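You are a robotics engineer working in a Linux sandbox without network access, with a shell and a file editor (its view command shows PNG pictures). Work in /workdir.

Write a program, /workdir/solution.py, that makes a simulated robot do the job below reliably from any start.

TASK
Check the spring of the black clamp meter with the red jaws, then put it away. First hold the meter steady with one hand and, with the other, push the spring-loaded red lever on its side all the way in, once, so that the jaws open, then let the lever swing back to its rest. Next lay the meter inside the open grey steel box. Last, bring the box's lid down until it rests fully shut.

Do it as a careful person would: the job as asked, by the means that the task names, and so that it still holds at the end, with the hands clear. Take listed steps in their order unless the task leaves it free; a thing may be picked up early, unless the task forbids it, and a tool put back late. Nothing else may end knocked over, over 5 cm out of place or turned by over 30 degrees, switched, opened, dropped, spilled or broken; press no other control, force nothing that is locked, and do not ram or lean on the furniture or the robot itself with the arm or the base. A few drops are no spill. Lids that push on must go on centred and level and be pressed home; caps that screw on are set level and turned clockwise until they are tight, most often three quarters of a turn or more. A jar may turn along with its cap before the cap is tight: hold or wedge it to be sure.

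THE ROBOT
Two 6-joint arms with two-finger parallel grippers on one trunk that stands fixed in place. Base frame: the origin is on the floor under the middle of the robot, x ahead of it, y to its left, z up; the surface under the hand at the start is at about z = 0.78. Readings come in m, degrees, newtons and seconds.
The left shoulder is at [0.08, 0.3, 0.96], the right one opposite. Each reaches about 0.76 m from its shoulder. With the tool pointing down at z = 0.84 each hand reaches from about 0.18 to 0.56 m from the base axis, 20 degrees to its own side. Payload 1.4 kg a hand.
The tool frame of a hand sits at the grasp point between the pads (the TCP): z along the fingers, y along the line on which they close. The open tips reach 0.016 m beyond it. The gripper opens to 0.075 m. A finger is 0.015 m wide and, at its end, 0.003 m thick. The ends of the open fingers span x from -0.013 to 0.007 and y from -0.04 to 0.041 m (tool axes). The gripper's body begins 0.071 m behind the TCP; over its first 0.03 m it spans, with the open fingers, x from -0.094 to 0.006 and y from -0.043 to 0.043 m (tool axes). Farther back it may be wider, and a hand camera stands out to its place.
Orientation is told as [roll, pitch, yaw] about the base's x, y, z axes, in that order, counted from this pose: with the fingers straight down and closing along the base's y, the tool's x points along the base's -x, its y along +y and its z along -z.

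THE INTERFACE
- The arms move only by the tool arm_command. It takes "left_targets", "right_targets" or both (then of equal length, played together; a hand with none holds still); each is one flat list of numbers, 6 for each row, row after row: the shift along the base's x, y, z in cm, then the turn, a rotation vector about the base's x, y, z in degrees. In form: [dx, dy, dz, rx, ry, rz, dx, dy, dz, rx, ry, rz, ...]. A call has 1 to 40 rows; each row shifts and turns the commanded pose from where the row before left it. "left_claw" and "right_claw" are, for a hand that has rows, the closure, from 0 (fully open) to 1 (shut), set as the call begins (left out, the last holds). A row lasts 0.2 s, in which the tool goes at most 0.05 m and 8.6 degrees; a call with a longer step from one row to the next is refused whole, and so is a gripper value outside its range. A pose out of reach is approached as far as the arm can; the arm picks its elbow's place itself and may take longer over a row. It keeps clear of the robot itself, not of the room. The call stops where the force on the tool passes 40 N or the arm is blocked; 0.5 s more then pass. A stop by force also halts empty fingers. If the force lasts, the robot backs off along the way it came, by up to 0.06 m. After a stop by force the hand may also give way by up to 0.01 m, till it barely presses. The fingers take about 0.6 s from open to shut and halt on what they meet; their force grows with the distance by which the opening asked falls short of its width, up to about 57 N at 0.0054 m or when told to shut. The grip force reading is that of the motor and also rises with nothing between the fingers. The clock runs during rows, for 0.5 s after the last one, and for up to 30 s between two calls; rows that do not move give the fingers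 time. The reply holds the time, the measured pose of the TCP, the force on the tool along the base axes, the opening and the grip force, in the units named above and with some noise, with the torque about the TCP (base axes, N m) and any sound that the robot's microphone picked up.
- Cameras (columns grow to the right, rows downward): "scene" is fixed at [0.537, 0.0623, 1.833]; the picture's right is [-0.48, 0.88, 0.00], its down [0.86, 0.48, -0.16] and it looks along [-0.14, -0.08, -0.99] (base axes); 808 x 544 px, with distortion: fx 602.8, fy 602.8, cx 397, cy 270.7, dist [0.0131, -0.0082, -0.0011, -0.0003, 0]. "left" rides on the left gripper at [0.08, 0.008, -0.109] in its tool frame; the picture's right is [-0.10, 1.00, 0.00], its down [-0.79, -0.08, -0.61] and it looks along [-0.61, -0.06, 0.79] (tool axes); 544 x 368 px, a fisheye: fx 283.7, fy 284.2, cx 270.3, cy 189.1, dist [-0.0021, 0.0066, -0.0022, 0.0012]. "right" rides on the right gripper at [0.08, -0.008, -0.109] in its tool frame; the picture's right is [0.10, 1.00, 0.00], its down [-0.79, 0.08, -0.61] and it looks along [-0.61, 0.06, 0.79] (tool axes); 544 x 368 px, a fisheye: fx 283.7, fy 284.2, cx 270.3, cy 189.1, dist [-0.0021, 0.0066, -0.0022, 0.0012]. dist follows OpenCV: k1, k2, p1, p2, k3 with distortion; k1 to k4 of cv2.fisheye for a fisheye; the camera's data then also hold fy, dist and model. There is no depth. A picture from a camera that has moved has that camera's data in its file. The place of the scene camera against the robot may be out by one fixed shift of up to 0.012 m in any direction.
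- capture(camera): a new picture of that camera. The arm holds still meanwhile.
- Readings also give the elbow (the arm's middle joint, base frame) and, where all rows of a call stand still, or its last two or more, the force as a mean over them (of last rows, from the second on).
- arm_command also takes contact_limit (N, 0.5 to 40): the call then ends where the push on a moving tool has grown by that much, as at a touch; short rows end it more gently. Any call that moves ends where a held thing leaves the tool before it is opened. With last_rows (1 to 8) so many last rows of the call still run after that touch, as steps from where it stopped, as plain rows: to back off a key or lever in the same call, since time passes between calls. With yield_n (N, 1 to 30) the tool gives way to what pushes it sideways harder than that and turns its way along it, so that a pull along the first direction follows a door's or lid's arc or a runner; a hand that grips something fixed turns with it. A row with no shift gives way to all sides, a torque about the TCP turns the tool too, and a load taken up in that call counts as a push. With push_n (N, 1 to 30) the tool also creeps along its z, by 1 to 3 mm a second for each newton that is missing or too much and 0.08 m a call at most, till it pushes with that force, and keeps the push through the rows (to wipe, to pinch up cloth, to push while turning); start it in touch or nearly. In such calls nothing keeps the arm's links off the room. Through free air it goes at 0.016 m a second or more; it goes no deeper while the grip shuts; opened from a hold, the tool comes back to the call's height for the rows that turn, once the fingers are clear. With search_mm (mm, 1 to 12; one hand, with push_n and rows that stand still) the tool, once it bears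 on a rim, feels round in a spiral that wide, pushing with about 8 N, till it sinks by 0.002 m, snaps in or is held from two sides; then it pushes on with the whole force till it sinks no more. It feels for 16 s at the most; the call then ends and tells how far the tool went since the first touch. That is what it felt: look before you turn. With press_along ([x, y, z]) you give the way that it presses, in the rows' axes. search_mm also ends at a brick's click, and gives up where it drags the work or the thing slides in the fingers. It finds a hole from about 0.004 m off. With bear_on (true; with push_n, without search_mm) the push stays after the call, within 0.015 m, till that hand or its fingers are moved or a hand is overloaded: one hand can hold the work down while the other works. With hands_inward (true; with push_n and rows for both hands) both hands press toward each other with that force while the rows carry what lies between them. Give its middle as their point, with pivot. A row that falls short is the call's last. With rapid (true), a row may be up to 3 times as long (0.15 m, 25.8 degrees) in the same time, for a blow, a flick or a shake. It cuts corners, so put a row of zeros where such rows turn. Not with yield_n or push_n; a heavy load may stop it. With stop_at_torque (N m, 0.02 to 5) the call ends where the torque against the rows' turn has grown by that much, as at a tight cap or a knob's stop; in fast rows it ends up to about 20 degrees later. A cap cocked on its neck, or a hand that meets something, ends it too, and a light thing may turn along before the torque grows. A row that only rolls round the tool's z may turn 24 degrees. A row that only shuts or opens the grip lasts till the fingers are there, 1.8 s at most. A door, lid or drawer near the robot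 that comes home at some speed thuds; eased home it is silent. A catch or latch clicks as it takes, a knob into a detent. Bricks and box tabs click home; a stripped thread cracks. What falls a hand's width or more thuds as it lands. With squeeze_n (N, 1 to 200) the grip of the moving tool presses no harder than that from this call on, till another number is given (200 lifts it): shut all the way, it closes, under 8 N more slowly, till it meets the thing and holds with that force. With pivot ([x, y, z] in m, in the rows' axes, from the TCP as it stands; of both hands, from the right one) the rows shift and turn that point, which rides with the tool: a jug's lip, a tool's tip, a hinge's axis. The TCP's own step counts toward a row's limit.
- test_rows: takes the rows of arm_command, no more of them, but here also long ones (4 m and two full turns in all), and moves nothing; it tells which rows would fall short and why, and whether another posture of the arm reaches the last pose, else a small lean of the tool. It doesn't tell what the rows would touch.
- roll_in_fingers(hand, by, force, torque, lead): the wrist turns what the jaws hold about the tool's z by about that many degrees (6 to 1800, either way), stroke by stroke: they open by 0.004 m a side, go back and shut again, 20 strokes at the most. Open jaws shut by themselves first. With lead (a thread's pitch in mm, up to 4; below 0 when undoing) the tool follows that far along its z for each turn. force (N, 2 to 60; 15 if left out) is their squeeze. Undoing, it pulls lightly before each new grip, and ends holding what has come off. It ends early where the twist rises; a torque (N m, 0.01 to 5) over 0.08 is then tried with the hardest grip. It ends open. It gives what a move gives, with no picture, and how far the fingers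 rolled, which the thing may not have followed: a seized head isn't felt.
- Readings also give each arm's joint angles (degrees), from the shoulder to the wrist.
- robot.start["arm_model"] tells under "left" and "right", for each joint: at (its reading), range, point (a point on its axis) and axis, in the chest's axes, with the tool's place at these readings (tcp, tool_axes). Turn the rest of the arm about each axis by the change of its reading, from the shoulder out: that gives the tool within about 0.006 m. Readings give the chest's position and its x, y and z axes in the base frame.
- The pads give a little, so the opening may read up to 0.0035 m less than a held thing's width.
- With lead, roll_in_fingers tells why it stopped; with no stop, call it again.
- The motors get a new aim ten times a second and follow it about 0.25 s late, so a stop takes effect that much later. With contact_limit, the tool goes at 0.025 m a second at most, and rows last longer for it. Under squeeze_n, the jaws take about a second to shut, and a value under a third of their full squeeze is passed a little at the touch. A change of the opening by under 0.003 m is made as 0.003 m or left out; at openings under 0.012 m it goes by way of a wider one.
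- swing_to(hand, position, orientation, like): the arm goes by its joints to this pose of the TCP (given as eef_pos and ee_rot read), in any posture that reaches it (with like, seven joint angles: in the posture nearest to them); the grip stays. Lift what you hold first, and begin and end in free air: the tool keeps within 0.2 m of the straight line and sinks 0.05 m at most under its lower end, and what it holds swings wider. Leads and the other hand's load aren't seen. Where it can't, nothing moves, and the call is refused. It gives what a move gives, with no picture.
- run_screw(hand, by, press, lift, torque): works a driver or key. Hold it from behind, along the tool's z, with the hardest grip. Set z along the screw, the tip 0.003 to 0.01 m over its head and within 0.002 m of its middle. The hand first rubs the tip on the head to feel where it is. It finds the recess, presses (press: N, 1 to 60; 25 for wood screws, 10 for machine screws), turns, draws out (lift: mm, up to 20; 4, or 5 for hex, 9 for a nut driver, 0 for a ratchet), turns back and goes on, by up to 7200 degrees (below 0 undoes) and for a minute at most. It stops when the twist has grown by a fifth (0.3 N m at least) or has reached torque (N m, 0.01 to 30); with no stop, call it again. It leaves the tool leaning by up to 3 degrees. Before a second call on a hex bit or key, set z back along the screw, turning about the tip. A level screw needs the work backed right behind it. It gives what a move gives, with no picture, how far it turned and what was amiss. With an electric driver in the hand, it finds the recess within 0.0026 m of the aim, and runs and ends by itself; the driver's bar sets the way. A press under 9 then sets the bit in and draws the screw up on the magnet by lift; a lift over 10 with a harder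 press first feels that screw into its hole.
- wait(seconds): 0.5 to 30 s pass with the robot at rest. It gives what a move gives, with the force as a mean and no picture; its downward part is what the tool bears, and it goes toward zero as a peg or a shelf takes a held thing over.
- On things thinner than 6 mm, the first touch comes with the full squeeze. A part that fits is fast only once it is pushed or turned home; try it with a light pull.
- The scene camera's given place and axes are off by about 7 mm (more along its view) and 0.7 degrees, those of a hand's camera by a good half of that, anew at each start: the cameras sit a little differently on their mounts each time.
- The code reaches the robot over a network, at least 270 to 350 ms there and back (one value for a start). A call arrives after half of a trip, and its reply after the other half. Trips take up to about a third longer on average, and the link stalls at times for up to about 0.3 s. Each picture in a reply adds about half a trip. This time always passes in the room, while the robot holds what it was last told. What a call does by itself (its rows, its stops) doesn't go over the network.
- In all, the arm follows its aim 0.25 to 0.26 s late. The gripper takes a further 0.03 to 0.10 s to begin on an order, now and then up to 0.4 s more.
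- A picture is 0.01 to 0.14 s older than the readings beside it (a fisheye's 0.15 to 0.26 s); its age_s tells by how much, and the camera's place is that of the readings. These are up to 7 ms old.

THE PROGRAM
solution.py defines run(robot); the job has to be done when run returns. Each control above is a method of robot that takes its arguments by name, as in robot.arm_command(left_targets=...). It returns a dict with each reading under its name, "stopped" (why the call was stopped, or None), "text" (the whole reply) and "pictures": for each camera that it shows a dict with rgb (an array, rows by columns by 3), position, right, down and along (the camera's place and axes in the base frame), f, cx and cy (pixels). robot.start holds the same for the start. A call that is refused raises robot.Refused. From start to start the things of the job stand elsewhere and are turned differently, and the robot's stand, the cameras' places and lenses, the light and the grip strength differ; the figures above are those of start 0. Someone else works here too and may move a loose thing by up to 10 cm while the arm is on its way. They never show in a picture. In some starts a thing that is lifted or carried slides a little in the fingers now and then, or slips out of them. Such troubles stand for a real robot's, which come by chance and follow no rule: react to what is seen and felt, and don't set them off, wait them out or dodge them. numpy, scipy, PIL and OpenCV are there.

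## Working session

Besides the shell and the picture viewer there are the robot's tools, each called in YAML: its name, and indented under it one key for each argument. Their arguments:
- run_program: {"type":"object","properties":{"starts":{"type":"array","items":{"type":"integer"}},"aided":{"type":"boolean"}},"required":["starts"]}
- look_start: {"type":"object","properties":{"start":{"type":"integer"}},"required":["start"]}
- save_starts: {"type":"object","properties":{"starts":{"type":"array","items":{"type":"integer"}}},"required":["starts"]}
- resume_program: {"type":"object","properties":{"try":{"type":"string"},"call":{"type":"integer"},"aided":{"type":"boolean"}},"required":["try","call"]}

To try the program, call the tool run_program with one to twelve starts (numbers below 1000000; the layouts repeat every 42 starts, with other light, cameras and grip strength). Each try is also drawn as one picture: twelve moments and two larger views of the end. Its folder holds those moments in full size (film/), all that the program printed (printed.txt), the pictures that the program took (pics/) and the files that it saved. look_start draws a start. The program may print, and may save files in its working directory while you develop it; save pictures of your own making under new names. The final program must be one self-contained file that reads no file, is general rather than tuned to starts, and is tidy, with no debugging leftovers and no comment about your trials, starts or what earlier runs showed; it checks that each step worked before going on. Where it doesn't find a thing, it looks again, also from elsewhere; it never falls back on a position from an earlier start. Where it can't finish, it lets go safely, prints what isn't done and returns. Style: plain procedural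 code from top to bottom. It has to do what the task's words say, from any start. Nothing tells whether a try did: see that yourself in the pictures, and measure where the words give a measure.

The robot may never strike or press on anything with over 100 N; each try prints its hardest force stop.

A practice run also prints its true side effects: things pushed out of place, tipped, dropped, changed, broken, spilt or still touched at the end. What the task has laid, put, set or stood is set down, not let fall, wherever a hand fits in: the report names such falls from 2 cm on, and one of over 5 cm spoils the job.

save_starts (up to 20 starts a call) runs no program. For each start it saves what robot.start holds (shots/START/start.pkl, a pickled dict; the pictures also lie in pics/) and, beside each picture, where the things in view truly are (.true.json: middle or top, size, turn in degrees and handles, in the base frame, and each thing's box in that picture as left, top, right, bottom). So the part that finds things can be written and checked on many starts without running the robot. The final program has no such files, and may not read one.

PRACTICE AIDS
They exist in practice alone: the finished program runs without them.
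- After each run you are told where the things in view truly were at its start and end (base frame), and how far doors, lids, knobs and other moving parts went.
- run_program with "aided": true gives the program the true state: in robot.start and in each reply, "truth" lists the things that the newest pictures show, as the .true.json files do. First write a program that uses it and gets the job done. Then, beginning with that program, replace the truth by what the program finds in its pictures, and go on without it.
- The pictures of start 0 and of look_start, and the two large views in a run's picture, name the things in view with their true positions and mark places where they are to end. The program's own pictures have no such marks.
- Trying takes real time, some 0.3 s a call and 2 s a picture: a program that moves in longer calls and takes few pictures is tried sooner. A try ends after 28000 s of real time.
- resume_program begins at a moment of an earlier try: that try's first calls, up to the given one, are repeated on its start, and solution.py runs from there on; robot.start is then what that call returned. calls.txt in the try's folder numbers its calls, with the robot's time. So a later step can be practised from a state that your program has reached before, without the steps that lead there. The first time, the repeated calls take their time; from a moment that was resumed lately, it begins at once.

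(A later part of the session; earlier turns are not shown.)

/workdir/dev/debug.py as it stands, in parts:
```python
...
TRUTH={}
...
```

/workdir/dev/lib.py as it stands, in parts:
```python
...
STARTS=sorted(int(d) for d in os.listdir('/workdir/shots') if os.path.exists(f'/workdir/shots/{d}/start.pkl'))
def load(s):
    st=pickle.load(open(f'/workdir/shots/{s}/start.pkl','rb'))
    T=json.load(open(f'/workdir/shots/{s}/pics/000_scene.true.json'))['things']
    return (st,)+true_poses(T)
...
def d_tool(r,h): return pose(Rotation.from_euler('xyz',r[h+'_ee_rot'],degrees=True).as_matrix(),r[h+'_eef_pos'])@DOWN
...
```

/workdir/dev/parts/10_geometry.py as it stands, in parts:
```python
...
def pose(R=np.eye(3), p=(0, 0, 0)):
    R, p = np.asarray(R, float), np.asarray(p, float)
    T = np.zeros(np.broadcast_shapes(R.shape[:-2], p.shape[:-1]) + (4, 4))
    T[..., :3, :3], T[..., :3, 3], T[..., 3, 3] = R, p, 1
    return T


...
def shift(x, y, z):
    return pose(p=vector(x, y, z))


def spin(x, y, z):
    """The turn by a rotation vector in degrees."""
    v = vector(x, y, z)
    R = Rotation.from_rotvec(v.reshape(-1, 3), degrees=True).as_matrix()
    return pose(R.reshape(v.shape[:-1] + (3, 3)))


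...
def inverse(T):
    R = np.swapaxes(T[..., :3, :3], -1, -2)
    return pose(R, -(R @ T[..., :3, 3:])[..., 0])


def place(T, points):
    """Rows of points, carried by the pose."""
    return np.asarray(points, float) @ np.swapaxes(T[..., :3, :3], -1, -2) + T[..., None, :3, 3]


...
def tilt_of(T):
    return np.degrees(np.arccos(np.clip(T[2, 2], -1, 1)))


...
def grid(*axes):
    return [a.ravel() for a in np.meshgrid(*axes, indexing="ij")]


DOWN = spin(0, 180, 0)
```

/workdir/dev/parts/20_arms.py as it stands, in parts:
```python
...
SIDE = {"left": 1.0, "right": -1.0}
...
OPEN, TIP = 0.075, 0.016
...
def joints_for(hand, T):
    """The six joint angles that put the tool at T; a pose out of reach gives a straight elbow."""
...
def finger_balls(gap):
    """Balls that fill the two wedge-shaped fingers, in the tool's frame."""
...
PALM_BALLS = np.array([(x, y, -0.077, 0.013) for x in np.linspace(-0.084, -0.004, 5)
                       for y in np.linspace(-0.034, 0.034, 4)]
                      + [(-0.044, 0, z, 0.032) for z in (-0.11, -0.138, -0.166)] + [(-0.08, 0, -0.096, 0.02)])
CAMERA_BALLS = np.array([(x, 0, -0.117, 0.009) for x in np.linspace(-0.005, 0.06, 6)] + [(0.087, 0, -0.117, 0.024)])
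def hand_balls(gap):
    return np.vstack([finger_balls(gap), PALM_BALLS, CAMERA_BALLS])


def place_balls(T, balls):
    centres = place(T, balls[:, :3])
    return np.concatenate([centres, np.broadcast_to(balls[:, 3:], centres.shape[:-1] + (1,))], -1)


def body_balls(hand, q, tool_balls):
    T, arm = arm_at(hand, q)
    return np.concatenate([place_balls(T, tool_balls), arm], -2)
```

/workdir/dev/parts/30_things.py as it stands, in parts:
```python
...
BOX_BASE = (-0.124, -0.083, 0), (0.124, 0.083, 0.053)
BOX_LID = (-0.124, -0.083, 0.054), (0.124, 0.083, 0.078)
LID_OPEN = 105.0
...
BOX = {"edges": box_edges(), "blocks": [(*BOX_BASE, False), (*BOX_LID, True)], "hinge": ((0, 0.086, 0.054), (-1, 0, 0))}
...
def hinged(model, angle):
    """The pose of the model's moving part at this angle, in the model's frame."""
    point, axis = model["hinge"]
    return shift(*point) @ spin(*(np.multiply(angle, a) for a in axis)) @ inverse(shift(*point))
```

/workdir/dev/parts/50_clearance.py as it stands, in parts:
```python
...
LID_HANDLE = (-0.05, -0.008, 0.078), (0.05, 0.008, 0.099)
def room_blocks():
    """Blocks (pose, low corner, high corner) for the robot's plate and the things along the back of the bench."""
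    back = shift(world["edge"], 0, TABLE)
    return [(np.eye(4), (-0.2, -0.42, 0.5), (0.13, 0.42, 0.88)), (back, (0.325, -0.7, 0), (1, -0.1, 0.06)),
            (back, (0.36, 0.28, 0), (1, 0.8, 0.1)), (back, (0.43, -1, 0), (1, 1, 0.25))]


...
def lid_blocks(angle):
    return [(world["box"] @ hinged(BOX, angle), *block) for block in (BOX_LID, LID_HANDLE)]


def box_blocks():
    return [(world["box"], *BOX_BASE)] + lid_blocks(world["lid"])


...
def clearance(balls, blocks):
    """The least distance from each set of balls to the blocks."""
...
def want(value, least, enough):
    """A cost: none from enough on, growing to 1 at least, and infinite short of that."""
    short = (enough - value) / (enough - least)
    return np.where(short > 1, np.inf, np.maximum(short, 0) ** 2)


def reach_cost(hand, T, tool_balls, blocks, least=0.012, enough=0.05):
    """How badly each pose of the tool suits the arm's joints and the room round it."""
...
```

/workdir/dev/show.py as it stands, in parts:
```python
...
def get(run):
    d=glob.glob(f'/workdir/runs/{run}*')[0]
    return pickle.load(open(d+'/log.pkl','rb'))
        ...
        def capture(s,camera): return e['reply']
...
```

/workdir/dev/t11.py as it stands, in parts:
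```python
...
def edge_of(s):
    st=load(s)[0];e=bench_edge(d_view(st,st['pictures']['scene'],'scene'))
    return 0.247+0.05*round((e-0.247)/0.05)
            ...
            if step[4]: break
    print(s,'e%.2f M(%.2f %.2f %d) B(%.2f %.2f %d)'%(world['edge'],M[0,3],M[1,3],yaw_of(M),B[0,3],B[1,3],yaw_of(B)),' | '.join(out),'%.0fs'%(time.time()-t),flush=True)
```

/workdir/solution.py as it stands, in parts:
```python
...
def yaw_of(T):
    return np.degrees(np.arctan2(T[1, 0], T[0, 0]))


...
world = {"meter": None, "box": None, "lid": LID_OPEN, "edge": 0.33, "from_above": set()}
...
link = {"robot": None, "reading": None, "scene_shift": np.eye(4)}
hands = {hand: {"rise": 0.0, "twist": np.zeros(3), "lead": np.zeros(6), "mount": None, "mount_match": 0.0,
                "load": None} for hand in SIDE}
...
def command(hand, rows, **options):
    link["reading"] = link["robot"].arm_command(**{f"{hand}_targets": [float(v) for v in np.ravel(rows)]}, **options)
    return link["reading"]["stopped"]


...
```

View /workdir/view/c1.png

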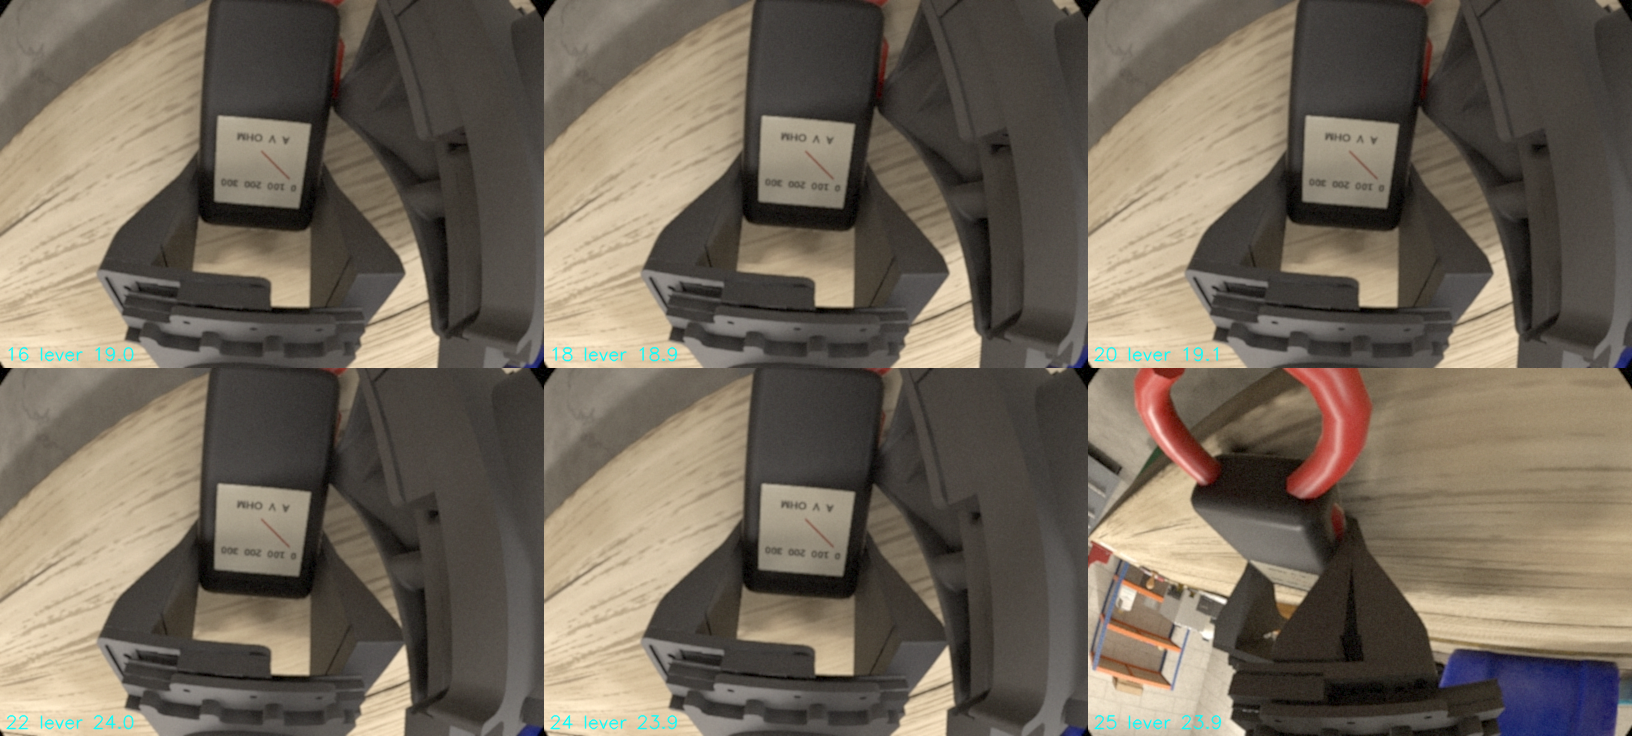

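```bash
cd /workdir/dev; cat t14.py; cat > t19.py <<'E'
from show import *
np.set_printoptions(precision=2,suppress=True,linewidth=200)
L=get(sys.argv[1]);st=L[0]['reading']
aim={h:d_tool(st,h) for h in SIDE}
for e in L:
    if e['name']!='arm_command': continue
    for h in SIDE:
        rows=np.reshape(e['kw'].get(h+'_targets',[]),(-1,6))
        if not len(rows): continue
        q0=joints_for(h,d_tool(e['reading'],h))
        for r in rows:
            aim[h]=pose((spin(*r[3:])@aim[h])[:3,:3],aim[h][:3,3]+r[:3]/100)
        R=d_tool(e['reply'],h);q=joints_for(h,R)
        if e['reply']['stopped']: aim[h]=R
        print(e['n'],h[0],len(rows),'moved',q-q0,'lag',joints_for(h,aim[h])-q,'F',np.array(e['reply'][h+'_force']))
E
python t19.py 009 | head -60
```

```text
from show import *
np.set_printoptions(precision=2)
L=get(sys.argv[1])
for h in SIDE:
    C=d_tool(L[0]['reading'],h);qp=joints_for(h,C)
    for e in L:
        if h+'_targets' not in e['kw']: continue
        for r in np.reshape(e['kw'][h+'_targets'],(-1,6)):
            qp=joints_for(h,C)
            C=pose((spin(*r[3:])@C)[:3,:3],C[:3,3]+r[:3]/100)
        T=d_tool(e['reply'],h);q=joints_for(h,T);q0=joints_for(h,d_tool(e['reading'],h))
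        print(e['n'],h[0],len(e['kw'][h+'_targets'])//6,e['reply']['stopped'],'moved',q-q0,'last',joints_for(h,C)-qp,'lag',joints_for(h,C)-q,np.round(1000*(C-T)[:3,3],1))
        if e['reply']['stopped']: C=T
1 l 4 moved [ -0.03  -1.91 -24.61  26.02  -0.11  -0.13] lag [ 0.03  0.69 -1.15  0.96  0.11  0.13] F [-6.9 -1.  -4.2]
1 r 4 moved [ -0.02  -1.58 -25.04  26.72   0.    -0.02] lag [ 0.02  0.14 -0.41  0.17 -0.    0.02] F [-7.8 -0.1 -3.2]
3 l 13 moved [-55.32 -24.49  42.77 -36.68   0.63   0.47] lag [ 0.03 -0.41  0.42 -0.41  0.31  0.34] F [2.9 4.  1.5]
4 r 12 moved [-54.75 -24.78  43.55 -38.07   0.54   0.07] lag [-0.06  0.43  0.73 -0.77 -0.39  0.13] F [0.8 0.1 3.7]
6 r 15 moved [ 75.41  43.16 -40.37  16.47   0.41  65.6 ] lag [ 0.13  0.75 -0.5   0.17 -0.44  0.24] F [-4.2 -1.9 -0.1]
8 r 2 moved [-0.83  5.15 -1.74 -3.79  0.26 -2.24] lag [-0.37  0.27  0.59 -1.17  0.03 -0.55] F [-5.4 -2.1  1.8]
9 r 1 moved [-0.22 -0.32  1.91 -1.37 -0.45 -0.61] lag [-0.26 -1.3   0.76 -0.55 -0.25 -0.33] F [10.7  4.  -1.4]
10 r 1 moved [ 0.12 -0.47 -1.14  1.16  0.44  0.12] lag [ 0.13 -1.01  0.1  -0.5   0.24  0.16] F [-6.5 -2.2 -1.7]
12 r 1 moved [-0.16  0.54 -0.71  0.27 -0.4   0.25] lag [-0.23  0.55  0.45 -0.63 -0.08  0.15] F [-9.9 -2.1 -0.6]
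13 r 1 moved [ 0.05  0.13  1.11 -0.84  0.76  0.05] lag [-0.06  0.6   0.66 -0.51  0.04 -0.04] F [2.8 1.8 1.1]
14 r 1 moved [-0.08  0.14 -0.76  0.85 -0.89 -0.28] lag [-0.06  0.49 -0.33 -0.05 -0.16 -0.13] F [-6.5 -1.6 -0.1]
15 r 4 moved [ 0.17  1.84  3.75 -6.18  0.49  0.27] lag [ 0.11  1.01  0.01 -0.17  0.37  0.2 ] F [0.5 0.5 2.4]
17 r 1 moved [ 0.07  0.38 -0.52  0.5   0.18 -0.03] lag [ 0.05  0.63  0.53 -0.67  0.19  0.23] F [-4.  -0.8  0.8]
19 r 3 moved [-0.06 -0.5  -2.02  3.64  0.46  0.06] lag [ 0.11 -2.25 -0.76  0.59 -0.28  0.17] F [-0.2 -0.4 -5. ]
20 r 2 moved [ 0.12 -1.66 -0.37  0.6  -0.06 -0.01] lag [ 0.05 -1.98 -0.84  0.72 -1.29 -0.15] F [ 3.6  1.2 -4.6]
21 r 5 moved [  7.61 -13.12  22.91  -9.73  -0.79  -7.39] lag [ 0.25 -1.55 -0.41  0.55 -1.18 -0.23] F [ 0.4 -0.1 -2.9]
23 r 7 moved [ 0.28  2.69  2.09 -5.08  0.28  0.18] lag [ 0.32  0.24  0.17 -0.24 -0.52  0.2 ] F [ 1.5 -0.5  2. ]
24 r 1 moved [-0.07 -0.02  0.04  0.01  0.14  0.13] lag [ 0.39  0.26  0.13 -0.25 -0.66  0.08] F [0.  0.3 0.3]
25 r 3 moved [ 0.19 -5.64 -6.44 11.61 -0.56 -0.22] lag [ 0.21 -0.84 -0.47  0.11 -0.1   0.3 ] F [-1.1 -0.8 -3.9]
26 r 15 moved [-82.38 -32.99  23.73  -9.28  -0.7  -56.79] lag [-0.31  0.43 -0.44 -0.69  0.13 -0.34] F [-1.8  3.8 -1.2]
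28 r 15 moved [ 75.04  45.27 -40.05  23.56 -10.18  49.19] lag [ 0.21  0.66 -0.44  0.15 -0.45  0.02] F [-9.5 -3.  -0.5]
30 r 2 moved [ 0.26  2.29  3.36 -4.99 -0.36  0.13] lag [ 0.07  0.99  0.08 -0.2  -0.19  0.  ] F [ 0.2 -1.4  3. ]
31 r 1 moved [-0.35  0.63 -0.87  0.55  0.28 -0.11] lag [-0.12  0.69 -0.54  0.11  0.39  0.05] F [-6.1 -1.6 -0.1]
33 r 4 moved [ 0.06  2.85  2.5  -5.19 -0.27 -0.17] lag [-0.09  0.81  0.2  -0.43 -0.2  -0.21] F [0.6 0.4 1.5]
35 r 1 moved [ 0.08  0.13 -0.03 -0.1  -0.14 -0.02] lag [-0.17  0.68  0.23 -0.33 -0.06 -0.2 ] F [0.8 0.1 1.3]
37 l 19 moved [ 87.19  28.23  -4.89 -37.19 -20.46  14.96] lag [-0.02  0.91 -0.89  0.18 -0.33 -0.28] F [-2.4  1.4  0.2]
39 l 1 moved [ 0.04  0.4  -0.62  0.27  0.06 -0.07] lag [-0.06  0.51 -0.27 -0.09 -0.4  -0.22] F [-4.2  2.1  0.3]
40 l 2 moved [  5.29   2.65   5.35 -13.29   1.7    5.51] lag [ 0.3   0.68  0.4  -0.29  0.06  0.24] F [1.1 0.3 2.2]
41 l 1 moved [-0.09  0.26 -0.22 -0.54 -0.41 -0.12] lag [ 0.04  0.57 -0.71  0.06 -0.26  0.4 ] F [-6.5  3.3  0.7]
43 l 1 moved [ 0.64  1.25  0.78 -1.66  0.91  0.64] lag [ 0.17  0.71 -0.16  0.28  0.4   0.16] F [-3.7  3.6  2.4]
44 l 1 moved [-0.28  0.04 -1.02  0.63  0.35 -0.14] lag [-0.11  0.84 -0.61  0.45  0.1  -0.35] F [-3.8  2.7  0.3]
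45 l 1 moved [ 0.26  0.18  1.01 -0.94 -0.49  0.02] lag [ 0.16  0.78 -0.06  0.36 -0.3  -0.49] F [ 0.5 -0.5  2.2]
47 l 1 moved [ 0.02  0.37  0.04 -0.26 -0.2   0.4 ] lag [ 0.18  0.63 -0.33 -0.07 -0.35  0.19] F [-3.4  3.   1.2]
48 l 1 moved [ 0.13 -0.06 -0.4  -0.6   0.09  0.37] lag [ 0.07 -0.15 -0.41  0.08 -0.49  0.09] F [-2.7  2.1 -0.6]
49 l 1 moved [-0.23 -0.05  0.35  0.46 -0.46 -0.26] lag [-0.21 -0.61  0.14  0.38 -0.17 -0.15] F [ 2.9 -1.4 -2.9]
51 l 7 moved [ 1.24  0.02 -0.08  0.07  0.5   0.85] lag [ 0.25 -0.35 -0.15 -0.03  0.41  0.39] F [-0.3  0.7 -0.8]
54 l 5 moved [ 0.79 -0.01  0.02 -0.08  0.56  0.66] lag [ 0.16 -0.21 -0.35 -0.06  0.3   0.3 ] F [-0.6  2.  -0.1]
57 l 5 moved [ 0.46  0.01 -0.14  0.09  0.91  0.45] lag [ 0.4  -0.08 -0.42 -0.25 -0.16  0.41] F [-0.9  2.  -0.6]
60 l 5 moved [ 0.22  0.01 -0.1   0.13  0.48  0.43] lag [ 0.88  0.06 -0.55 -0.47 -0.19  0.54] F [-0.3  4.2  0.8]
63 l 4 moved [ 0.21  0.   -0.28  0.52  0.55  0.14] lag [ 1.09  0.15 -0.41 -1.04 -0.48  0.73] F [0.1 5.6 2. ]
66 l 4 moved [ 0.15 -0.05 -0.02  0.08  0.4   0.26] lag [ 1.35  0.31 -0.55 -1.15 -0.61  0.81] F [0.1 4.9 1.9]
69 l 4 moved [ 0.18  0.02 -0.2   0.33  0.41  0.22] lag [ 1.58  0.39 -0.5  -1.52 -0.76  0.91] F [0.8 6.4 3.1]
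73 l 3 moved [-1.29 -0.05  0.73 -1.5  -2.57 -1.61] lag [-0.21  0.2  -0.29 -2.22 -1.68 -0.21] F [-0.3  0.6 -0.2]
74 l 2 moved [-1.76 -0.03  0.02 -1.09 -2.26 -1.32] lag [-0.26  0.34 -0.25 -0.8  -0.36 -0.08] F [ 2.3 -1.3 -1.7]
75 l 1 moved [-0.23  0.04 -0.04  0.78  1.19  0.08] lag [-0.11  0.58 -0.17 -0.09  0.39  0.31] F [ 0.9 -2.1  0.2]
77 l 2 moved [-3.9  -5.89 -3.88 10.87 -2.16 -3.06] lag [-0.19 -0.81 -0.18  0.24 -0.53 -0.14] F [-0.3 -0.6 -2.3]
78 l 22 moved [-90.64 -30.82   5.46  40.99  17.13 -19.53] lag [-0.61  0.69 -0.6  -0.41 -0.68 -0.78] F [ 1.4 -0.9 -0.3]
79 r 1 moved [-0.14 -0.05  0.11 -0.06  0.01 -0.04] lag [-0.01  0.74  0.05 -0.29  0.01 -0.12] F [0.1 0.3 1.3]
80 r 4 moved [ 0.13 -4.51 -6.08 10.6   0.01 -0.07] lag [-0.14 -1.13 -0.22  0.05 -0.   -0.05] F [ 0.6  0.1 -2.1]
```

```bash
cd /workdir/dev; cat > build.py <<'E'
"""build.py [RUN:CALL] [extra files]: RUN:CALL embeds the program's state as it was before the next call"""
import glob,sys,pickle,base64
src=''.join(open(f).read() for f in sorted(glob.glob('/workdir/dev/parts/*.py')))
for f in sys.argv[1:]:
    if ':' in f:
        run,n=f.split(':');L=pickle.load(open(glob.glob(f'/workdir/runs/{run}*')[0]+'/log.pkl','rb'))
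        e=[e for e in L if e['n']==int(n)+1][0]
        b=base64.b64encode(pickle.dumps((pickle.loads(e['world']),pickle.loads(e['hands']),e['shift'],e['reading'] and {k:v for k,v in e['reading'].items() if k not in('pictures','truth','arm_model')}))).decode()
        src+=f'\nimport pickle,base64\ndef restore_state(robot):\n    w,h,s,r=pickle.loads(base64.b64decode({b!r}));world.update(w)\n    for k in h: hands[k].update(h[k])\n    link.update(robot=robot,reading=r,scene_shift=s)\n'
    else: src+='\n'+open('/workdir/dev/'+f).read()
open('/workdir/solution.py','w').write(src.rstrip()+'\n')
compile(src,'solution.py','exec')
E
cat > exp7.py <<'E'
def show_hold(tag):
    link['robot'].capture(camera='right');r=link['reading']
    print(tag,'R',np.array(r['right_eef_pos'])*1000,r['right_ee_rot'],r['right_force'],r['right_torque'],'lever',TRUTH.get('lever'),TRUTH['meter'][:3,3]*1000,'%.0f'%yaw_of(TRUTH['meter']))
def run(robot):
    restore_state(robot)
    d=np.array([-0.5,-0.866,0])
    show_hold('start')
    command('right',np.zeros((10,6)),push_n=15,bear_on=True,press_along=[0,0,-1]);print(link['reading']['text'][-300:])
    show_hold('down')
    for k in range(10):
        command('left',[np.r_[d*0.25,0,0,0]]*4+[np.zeros(6)]*2)
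        show_hold('push')
    command('left',[np.r_[-d*0.5,0,0,0]]*20)
    show_hold('back')
    command('right',[0,0,0.01,0,0,0]*4)
    show_hold('moved')
E
python build.py 009:50 exp7.py debug.py
```

```text
(no output)
```

resume_program:
  try: "009_start10"
  call: 50
  aided: true

```text
start 10: the program ran to its end; ended at 119 s after 27 calls; force stops 0; side effects: clamp meter is still touched; picture: runs/011_start10/film.png
truly, at the start (base frame, m): clamp meter middle [0.436, -0.093, 0.795], turned 135.0 degrees; clamp meter jaw lever middle [0.422, -0.042, 0.795], turned to -0.0 degrees (shut 0.0, open 24.0); cash box top [0.394, 0.249, 0.784], turned -91.0 degrees; cash box lid middle [0.524, 0.247, 0.914], turned to 105.0 degrees (shut 0.0, open 105.0); cash box middle [0.394, 0.249, 0.806], turned -91.0 degrees; bit case latch middle [0.642, -0.411, 0.825], turned to -0.0 degrees (shut 0.0, open 100.0); inner red case latch middle [0.691, 0.426, 0.864], turned to 0.0 degrees (shut 0.0, open 110.0); bit case lid middle [0.764, -0.397, 0.835], turned to -0.0 degrees (shut 0.0, open 100.0); wooden bit case middle [0.76, -0.398, 0.804], turned -83.0 degrees; grinding point middle [0.813, -0.28, 0.813], turned -84.0 degrees; grinding point middle [0.815, -0.298, 0.813], turned -83.0 degrees; grinding point middle [0.818, -0.316, 0.813], turned -83.0 degrees; grinding point middle [0.82, -0.334, 0.813], turned -83.0 degrees; grinding point middle [0.826, -0.389, 0.813], turned -83.0 degrees; grinding point middle [0.828, -0.407, 0.813], turned -83.0 degrees
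truly, at the end (base frame, m): clamp meter middle [0.344, -0.084, 0.796], turned 150.0 degrees; clamp meter jaw lever middle [0.317, -0.038, 0.796], turned to -0.0 degrees (shut 0.0, open 24.0); cash box top [0.394, 0.249, 0.784], turned -91.0 degrees; cash box lid middle [0.524, 0.247, 0.914], turned to 105.0 degrees (shut 0.0, open 105.0); cash box middle [0.394, 0.249, 0.806], turned -91.0 degrees; bit case latch middle [0.642, -0.411, 0.825], turned to -0.0 degrees (shut 0.0, open 100.0); grinding point middle [0.813, -0.28, 0.813], turned -84.0 degrees; grinding point middle [0.815, -0.298, 0.813], turned -83.0 degrees
truly, parts that move: clamp meter jaw lever turns from 0 (shut) to 24 (open) degrees: -0 at the start, -0 to 24 on the way, -0 at the end; cash box lid turns from 0 (shut) to 105 (open) degrees: 105 at the start, 105 to 105 on the way, 105 at the end; bit case latch turns from 0 (shut) to 100 (open) degrees: -0 at the start, -0 to -0 on the way, -0 at the end; inner red case latch turns from 0 (shut) to 110 (open) degrees: 0 at the start, 0 to 0 on the way, 0 at the end; bit case lid turns from 0 (shut) to 100 (open) degrees: -0 at the start, -0 to -0 on the way, -0 at the end
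0, 14.8, -28.6] [-3.4, -1.6, 17.4] [-0.82, -0.21, 0.09] lever -0.0 [347. -80. 795.] 150
6 t90 l 6 None [374.5 -50.8 811.9] F [-1.3  2.2  0. ] gap 0.0 
7 cap right lever -0.0 lid 105.0
push R [ 398.7 -106.6  794.5] [0.0, 14.8, -28.7] [-4.6, -0.8, 15.9] [-0.76, -0.36, 0.09] lever -0.0 [347. -80. 795.] 150
8 t93 l 6 None [374.5 -52.1 811.9] F [-0.1  5.7  1.7] gap 0.0 
9 cap right lever 0.1 lid 105.0
push R [ 398.7 -106.7  794.5] [0.0, 14.8, -28.7] [-3.4, -2.1, 15.9] [-0.77, -0.33, 0.09] lever 0.1 [347. -80. 795.] 150
10 t96 l 6 None [373.7 -54.  812.1] F [0.8 7.2 4.8] gap 0.0 
11 cap right lever 0.4 lid 105.0
push R [ 398.6 -106.7  794.5] [0.0, 14.9, -28.7] [-5.2, -2.3, 16.2] [-0.76, -0.39, 0.12] lever 0.4 [347. -80. 795.] 150
12 t98 l 6 None [373.4 -55.4 811.8] F [0.1 9.5 5.3] gap 0.0 
13 cap right lever 0.9 lid 105.0
push R [ 398.5 -106.7  794.5] [0.0, 14.9, -28.7] [-3.1, -1.5, 17.2] [-0.71, -0.4, 0.08] lever 0.9 [347. -80. 795.] 150
14 t100 l 6 None [372.9 -57.5 812. ] F [-0.2 12.2  7.4] gap 0.0 
15 cap right lever 1.8 lid 105.0
push R [ 398.4 -106.8  794.5] [0.0, 15.0, -28.6] [-3.5, -2.0, 16.8] [-0.73, -0.42, 0.12] lever 1.8 [347. -80. 795.] 150
16 t103 l 6 None [370.5 -73.1 813.1] F [-1.   9.2  4.1] gap 0.0 heard: thud
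17 cap right lever 23.9 lid 105.0
push R [ 397.8 -106.9  794.6] [0.1, 15.1, -28.1] [-3.1, -2.3, 15.6] [-0.7, -0.26, 0.22] lever 23.9 [346. -82. 795.] 150
18 t106 l 6 None [369.8 -74.2 813.1] F [-1.2 13.3  5.5] gap 0.0 
19 cap right lever 23.7 lid 105.0
push R [ 397.6 -107.2  794.6] [0.1, 15.1, -28.1] [-3.0, -2.4, 17.2] [-0.57, -0.25, 0.16] lever 23.7 [345. -82. 795.] 150
20 t108 l 6 None [369.6 -75.7 813.3] F [-1.  14.7  7.7] gap 0.0 
21 cap right lever 23.9 lid 105.0
push R [ 397.3 -107.7  794.5] [0.0, 15.2, -28.0] [-2.2, -2.2, 17.5] [-0.55, -0.36, 0.15] lever 23.9 [345. -82. 795.] 150
22 t111 l 6 None [369.  -77.3 813.1] F [-1.1 16.4  8.7] gap 0.0 
23 cap right lever 24.0 lid 105.0
push R [ 397.1 -108.1  794.5] [0.0, 15.2, -27.9] [-2.5, -3.3, 17.1] [-0.55, -0.32, 0.2] lever 24.0 [345. -83. 795.] 151
24 t116 l 20 None [386.6 -41.7 811.6] F [ 3.1 -1.9 -2.8] gap 0.0 
25 cap right lever -0.0 lid 105.0
back R [ 397.  -108.   794.5] [0.0, 15.4, -28.1] [-2.3, -1.7, 16.4] [-0.55, -0.46, 0.1] lever -0.0 [345. -83. 795.] 150
26 t118 r 4 None [ 395.5 -108.8  794.6] F [-1.5 -2.6 16.3] gap 59.8 
27 cap right lever -0.0 lid 105.0
moved R [ 395.5 -108.8  794.6] [0.0, 15.9, -28.2] [-1.5, -2.6, 16.3] [-0.36, -0.51, -0.03] lever -0.0 [344. -84. 796.] 150
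```

```bash
cd /workdir/dev; cat > parts/65_lid_plans.py <<'E'
# ---------------------------------------------------------------- planning the way of the lid
# The open fingers go round the lid's edge: one tips it forward, the other takes its weight and lets it down.

LID_ANGLES = (96, 88, 79, 70, 60, 50, 40, 30, 21, 12)
LID_ENTRY, LID_EXIT = 0.06, 0.05
# Places on the lid's lower edge, in the shut box's frame: z points into the lid and y up.
LID_EDGES = ([shift(x, -0.083, 0.054) @ spin(0, 0, 180) @ spin(90, 0, 0) for x in (-0.085, 0, 0.085)]
             + [shift(0.124 * side, y, 0.054) @ spin(0, 0, -90 * side) @ spin(90, 0, 0)
                for side in (-1, 1) for y in (-0.05, -0.02)])


def lid_holds(edge, flip):
    """Poses of the tool, in the shut box's frame, in which the lid rests on one finger, and the cost of each.

    The second cost counts while the other finger has to push the lid.
    """
    dip, skew, twist, depth = grid(range(-24, 49, 12), range(-60, 61, 15), (-24, -12, 0, 12, 24), (0.028, 0.04, 0.054))
    T = edge @ spin(dip, 0, 0) @ spin(0, skew, 0) @ spin(0, 0, twist + 90 - 90 * flip) @ shift(0.003, flip * OPEN / 2, depth - TIP)
    fingers, lid = finger_balls(OPEN), [(np.eye(4), *block) for block in (BOX_LID, LID_HANDLE)]
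    lower = fingers[:, 1] * flip < 0
    for _ in range(2):
        T = shift(0, 0, clearance(place_balls(T, fingers[lower]), lid)) @ T
    tips = place(T, [(0, -flip * OPEN / 2, TIP), (0, flip * OPEN / 2, TIP)])
    radius = np.linalg.norm((tips - BOX["hinge"][0])[..., 1:], axis=-1)
    overlap = np.minimum(BOX["hinge"][0][1] - BOX_LID[0][1] - radius, BOX_LID[1][0] - abs(tips[..., 0]))
    cost = (2 * want(overlap[:, 0], 0.013, 0.025) + 2 * want(clearance(place_balls(T, fingers[~lower]), lid), 0.006, 0.02)
            + 2 * want(clearance(place_balls(T, np.vstack([PALM_BALLS, CAMERA_BALLS])), lid), 0.012, 0.03)
            + (twist / 50) ** 2)
    good = np.isfinite(cost)
    return T[good], cost[good], 2 * want(overlap[good, 1], 0.013, 0.028)


def lid_way(hand, edge, holds, cost, pushing):
    """The cost of the best way of this hand through these holds, its poses from entry to exit, and its last angle."""
    box, room = world["box"], room_blocks() + [(world["box"], *BOX_BASE)]
    total, stages, best = np.zeros(1), [], (np.inf, None, None)
    for angle in LID_ANGLES:
        lid = box @ hinged(BOX, angle)
        T, here = lid @ holds, cost + (pushing if 55 < angle < 90 else 0)
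        if stages:
            cosine = (T[:, :3, :3].reshape(-1, 9) @ stages[-1][0][:, :3, :3].reshape(-1, 9).T - 1) / 2
            ways = total + np.where(cosine > np.cos(np.radians(21)), 8 * (1 - cosine), np.inf)
            before, here = ways.argmin(1), here + ways.min(1)
        else:
            before = np.zeros(len(T), int)
            here = here + 2 * np.max([reach_cost(hand, T @ shift(0, 0, -back), hand_balls(OPEN), lid_blocks(LID_OPEN), 0.009, 0.024)
                                      for back in (0, LID_ENTRY / 2, LID_ENTRY)], 0)
        go = np.flatnonzero(np.isfinite(here))
        here[go] += reach_cost(hand, T[go], hand_balls(OPEN), room, 0.005, 0.015)
        go = np.flatnonzero(np.isfinite(here))
        behind = body_balls(hand, joints_for(hand, T[go]), CAMERA_BALLS)
        here[go] += want(clearance(behind, lid_blocks(angle) + lid_blocks(min(angle + 15, LID_OPEN))), 0.012, 0.04)
        go = np.flatnonzero(np.isfinite(here))
        if not len(go):
            break
        total = here[go]
        stages.append((T[go], before[go]))
        if angle < 55:
            exits = shift(*-LID_EXIT * (lid @ edge)[:3, 2]) @ T[go]
            ends = total + reach_cost(hand, exits, hand_balls(OPEN), room, 0.005, 0.015) + 0.8 * angle
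            if ends.min() < best[0]:
                k = ends.argmin()
                way = [exits[k]]
                for poses, earlier in reversed(stages):
                    way, k = [poses[k]] + way, earlier[k]
                best = ends.min(), [way[0] @ shift(0, 0, -LID_ENTRY)] + way, angle
    return best


def plan_lid():
    """The hand that lets the lid down and the poses of its tool in the box's frame, or None."""
    plans = []
    for edge in LID_EDGES:
        for flip in (-1, 1):
            holds = lid_holds(edge, flip)
            plans += [(*lid_way(hand, edge, *holds), hand) for hand in SIDE]
    cost, way, angle, hand = min(plans, key=lambda plan: plan[0])
    return None if way is None else (hand, inverse(world["box"]) @ np.array(way), cost, angle)


E
cat > t20.py <<'E'
from t11 import *
for e in LID_EDGES[:1]+LID_EDGES[3:4]+LID_EDGES[5:6]: print(e[:3].T.round(3).tolist())
for s in [int(a) for a in sys.argv[1:]] or STARTS:
    st,M,B=load(s);world.update(meter=M,box=B,edge=edge_of(s));t=time.time()
    p=plan_lid()
    if p is None: print(s,'NONE',B[:2,3],yaw_of(B));continue
    h,way,c,a=p
    print(s,'B(%.2f %.2f %d)'%(B[0,3],B[1,3],yaw_of(B)),h,'cost %.1f'%(c-0.8*a),'end',a,'at',way[-2][:3,3].round(3),'tilts',[int(tilt_of(DOWN@B@T)) for T in way[[1,4,7,-2]]],'%.1fs'%(time.time()-t),flush=True)
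E
timeout 550 python t20.py
```

```text
[[-1.0, 0.0, 0.0], [-0.0, -0.0, 1.0], [0.0, 1.0, 0.0], [-0.085, -0.083, 0.054]]
[[0.0, 1.0, 0.0], [-0.0, 0.0, 1.0], [1.0, -0.0, 0.0], [-0.124, -0.05, 0.054]]
[[0.0, -1.0, 0.0], [0.0, 0.0, 1.0], [-1.0, -0.0, 0.0], [0.124, -0.05, 0.054]]
0 B(0.57 0.15 89) right cost 1.8 end 12 at [-0.097 -0.041  0.111] tilts [76, 67, 71, 70] 0.4s
2 B(0.45 0.07 -10) left cost 1.6 end 12 at [-0.082 -0.043  0.105] tilts [30, 30, 46, 49] 0.4s
3 B(0.53 0.06 -50) left cost 1.9 end 12 at [-0.097 -0.041  0.111] tilts [76, 67, 71, 70] 0.4s
4 B(0.54 0.12 166) left cost 1.0 end 12 at [ 0.082 -0.048  0.113] tilts [30, 30, 46, 59] 0.4s
5 B(0.50 0.21 59) right cost 1.4 end 12 at [-0.106 -0.034  0.115] tilts [76, 71, 71, 75] 0.5s
6 B(0.41 0.22 -34) left cost 1.1 end 12 at [-0.082 -0.048  0.113] tilts [30, 30, 46, 59] 0.4s
7 B(0.53 0.02 -69) left cost 1.7 end 12 at [-0.094 -0.031  0.112] tilts [75, 71, 71, 75] 0.4s
8 B(0.53 0.13 122) left cost 1.7 end 12 at [ 0.106 -0.034  0.115] tilts [61, 71, 71, 75] 0.5s
9 B(0.49 0.17 78) right cost 1.4 end 12 at [-0.106 -0.034  0.115] tilts [76, 71, 71, 75] 0.5s
10 B(0.39 0.25 -91) right cost 1.7 end 12 at [ 0.105 -0.031  0.108] tilts [90, 90, 90, 78] 0.5s
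11 B(0.41 0.08 -101) right cost 1.9 end 12 at [ 0.104 -0.008  0.109] tilts [90, 90, 80, 78] 0.6s
12 B(0.40 0.20 -88) right cost 1.7 end 12 at [ 0.105 -0.031  0.108] tilts [90, 90, 90, 78] 0.6s
13 B(0.48 0.07 -151) right cost 1.4 end 12 at [ 0.106 -0.034  0.115] tilts [76, 71, 71, 75] 0.4s
14 B(0.56 0.14 -7) left cost 1.3 end 12 at [-0.082 -0.043  0.105] tilts [30, 30, 46, 49] 0.4s
15 B(0.48 0.29 179) left cost 1.0 end 12 at [ 0.082 -0.048  0.113] tilts [30, 30, 46, 59] 0.5s
16 B(0.48 0.18 95) right cost 1.6 end 12 at [-0.104 -0.037  0.116] tilts [76, 71, 80, 78] 0.5s
17 B(0.58 0.14 29) right cost 1.4 end 12 at [-0.106 -0.034  0.115] tilts [76, 71, 71, 75] 0.5s
18 B(0.54 0.17 89) right cost 1.6 end 12 at [-0.105 -0.031  0.108] tilts [76, 71, 80, 78] 0.5s
19 B(0.50 0.15 -101) right cost 1.7 end 12 at [ 0.105 -0.031  0.108] tilts [90, 90, 90, 78] 0.2s
20 B(0.47 0.08 -174) right cost 1.5 end 12 at [ 0.106 -0.034  0.115] tilts [76, 71, 71, 75] 0.6s
21 B(0.48 0.17 -99) right cost 1.8 end 12 at [ 0.106 -0.034  0.115] tilts [73, 71, 71, 75] 0.3s
22 B(0.56 0.29 89) right cost 2.9 end 12 at [-0.105 -0.014  0.11 ] tilts [90, 90, 90, 85] 0.4s
23 B(0.36 0.23 -73) left cost 1.7 end 12 at [ 0.085 -0.047  0.112] tilts [23, 16, 29, 55] 0.5s
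24 B(0.54 0.25 174) left cost 1.0 end 12 at [ 0.082 -0.048  0.113] tilts [30, 30, 46, 59] 0.4s
25 B(0.56 0.21 148) left cost 1.7 end 12 at [ 0.106 -0.034  0.115] tilts [61, 71, 71, 75] 0.4s
26 B(0.36 0.23 -106) right cost 1.4 end 12 at [ 0.106 -0.034  0.115] tilts [76, 71, 71, 75] 0.5s
27 B(0.55 0.17 5) left cost 1.7 end 12 at [-0.106 -0.034  0.115] tilts [61, 71, 71, 75] 0.4s
28 B(0.61 0.13 109) left cost 1.7 end 12 at [ 0.093 -0.037  0.114] tilts [76, 71, 80, 78] 0.4s
29 B(0.49 0.18 -6) left cost 1.0 end 12 at [-0.082 -0.048  0.113] tilts [30, 30, 46, 59] 0.4s
30 B(0.54 0.16 -35) left cost 1.3 end 12 at [-0.082 -0.048  0.113] tilts [30, 30, 46, 59] 0.4s
31 B(0.56 0.17 -114) right cost 1.7 end 12 at [ 0.105 -0.031  0.108] tilts [90, 90, 90, 78] 0.3s
32 B(0.48 0.18 89) right cost 1.6 end 12 at [-0.104 -0.037  0.116] tilts [76, 71, 80, 78] 0.5s
33 B(0.47 0.14 -161) right cost 1.4 end 12 at [ 0.106 -0.034  0.115] tilts [76, 71, 71, 75] 0.5s
34 B(0.51 0.09 -29) left cost 1.0 end 12 at [-0.082 -0.048  0.113] tilts [30, 30, 46, 59] 0.3s
35 B(0.57 0.19 -100) right cost 2.3 end 12 at [ 0.112 -0.03   0.111] tilts [87, 90, 90, 90] 0.3s
36 B(0.46 0.15 -100) right cost 1.7 end 12 at [ 0.106 -0.034  0.115] tilts [75, 71, 71, 75] 0.3s
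37 B(0.51 0.09 -24) left cost 1.0 end 12 at [-0.082 -0.048  0.113] tilts [30, 30, 46, 59] 0.4s
38 B(0.53 -0.00 -179) right cost 1.7 end 12 at [ 0.106 -0.034  0.115] tilts [61, 71, 71, 75] 0.5s
39 B(0.42 0.06 37) right cost 1.0 end 12 at [-0.082 -0.048  0.113] tilts [30, 30, 46, 59] 0.5s
```

```bash
cd /workdir/dev; python - <<'E'
from lib import *
out=[]
for s in STARTS:
    st,M,B=load(s);world.update(box=B)
    for h in SIDE:
        T=shift(0,0,np.linspace(0,0.12,7))@d_tool(st,h)
        c=clearance(body_balls(h,joints_for(h,T),hand_balls(OPEN)),box_blocks())
        if c.min()<0.05: out.append((s,h[0],np.round(d_tool(st,h)[:3,3],2).tolist(),np.round(1000*c).astype(int).tolist()))
for o in out: print(o)
E
```

```text
(0, 'l', [0.31, 0.3, 0.89], [18, 15, 15, 17, 28, 44, 62])
(2, 'l', [0.4, 0.3, 0.88], [12, 7, 2, 3, 12, 19, 24])
(5, 'l', [0.29, 0.38, 0.89], [13, 8, 3, 5, 20, 39, 55])
(6, 'l', [0.31, 0.3, 0.89], [-2, 4, 9, 14, 23, 39, 55])
(9, 'l', [0.5, 0.3, 0.87], [-1, 4, 16, 32, 50, 61, 70])
(10, 'l', [0.4, 0.3, 0.89], [14, 19, 24, 30, 37, 50, 65])
(12, 'l', [0.4, 0.3, 0.88], [16, 21, 26, 31, 38, 50, 65])
(14, 'l', [0.31, 0.3, 0.88], [31, 48, 53, 58, 67, 75, 86])
(15, 'l', [0.4, 0.3, 0.89], [36, 56, 67, 72, 78, 85, 94])
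(16, 'l', [0.39, 0.3, 0.89], [-1, 15, 22, 27, 32, 38, 43])
(17, 'l', [0.31, 0.3, 0.89], [25, 20, 15, 16, 28, 44, 59])
(18, 'l', [0.5, 0.3, 0.86], [-15, -14, 2, 21, 41, 56, 52])
(21, 'l', [0.4, 0.3, 0.88], [37, 56, 76, 96, 116, 136, 143])
(22, 'l', [0.31, 0.3, 0.89], [3, 3, 6, 7, 22, 40, 57])
(23, 'l', [0.31, 0.3, 0.88], [34, 39, 45, 50, 55, 65, 78])
(24, 'l', [0.4, 0.3, 0.89], [38, 58, 78, 97, 102, 108, 117])
(26, 'l', [0.4, 0.3, 0.89], [-12, -7, -2, 3, 16, 34, 52])
(27, 'l', [0.31, 0.3, 0.89], [9, 10, 14, 24, 40, 52, 67])
(28, 'l', [0.4, 0.3, 0.88], [21, 22, 23, 25, 32, 42, 53])
(29, 'l', [0.39, 0.22, 0.89], [11, 17, 22, 27, 34, 46, 57])
(30, 'l', [0.4, 0.3, 0.89], [16, 19, 22, 26, 33, 45, 61])
(32, 'l', [0.4, 0.3, 0.89], [0, 15, 20, 25, 30, 35, 40])
(34, 'l', [0.31, 0.3, 0.88], [46, 60, 63, 66, 70, 78, 89])
(36, 'l', [0.4, 0.3, 0.89], [37, 57, 77, 97, 117, 122, 130])
(37, 'l', [0.31, 0.3, 0.88], [38, 44, 47, 50, 54, 63, 76])
(39, 'l', [0.31, 0.3, 0.88], [13, 8, 3, 4, 20, 36, 53])
```

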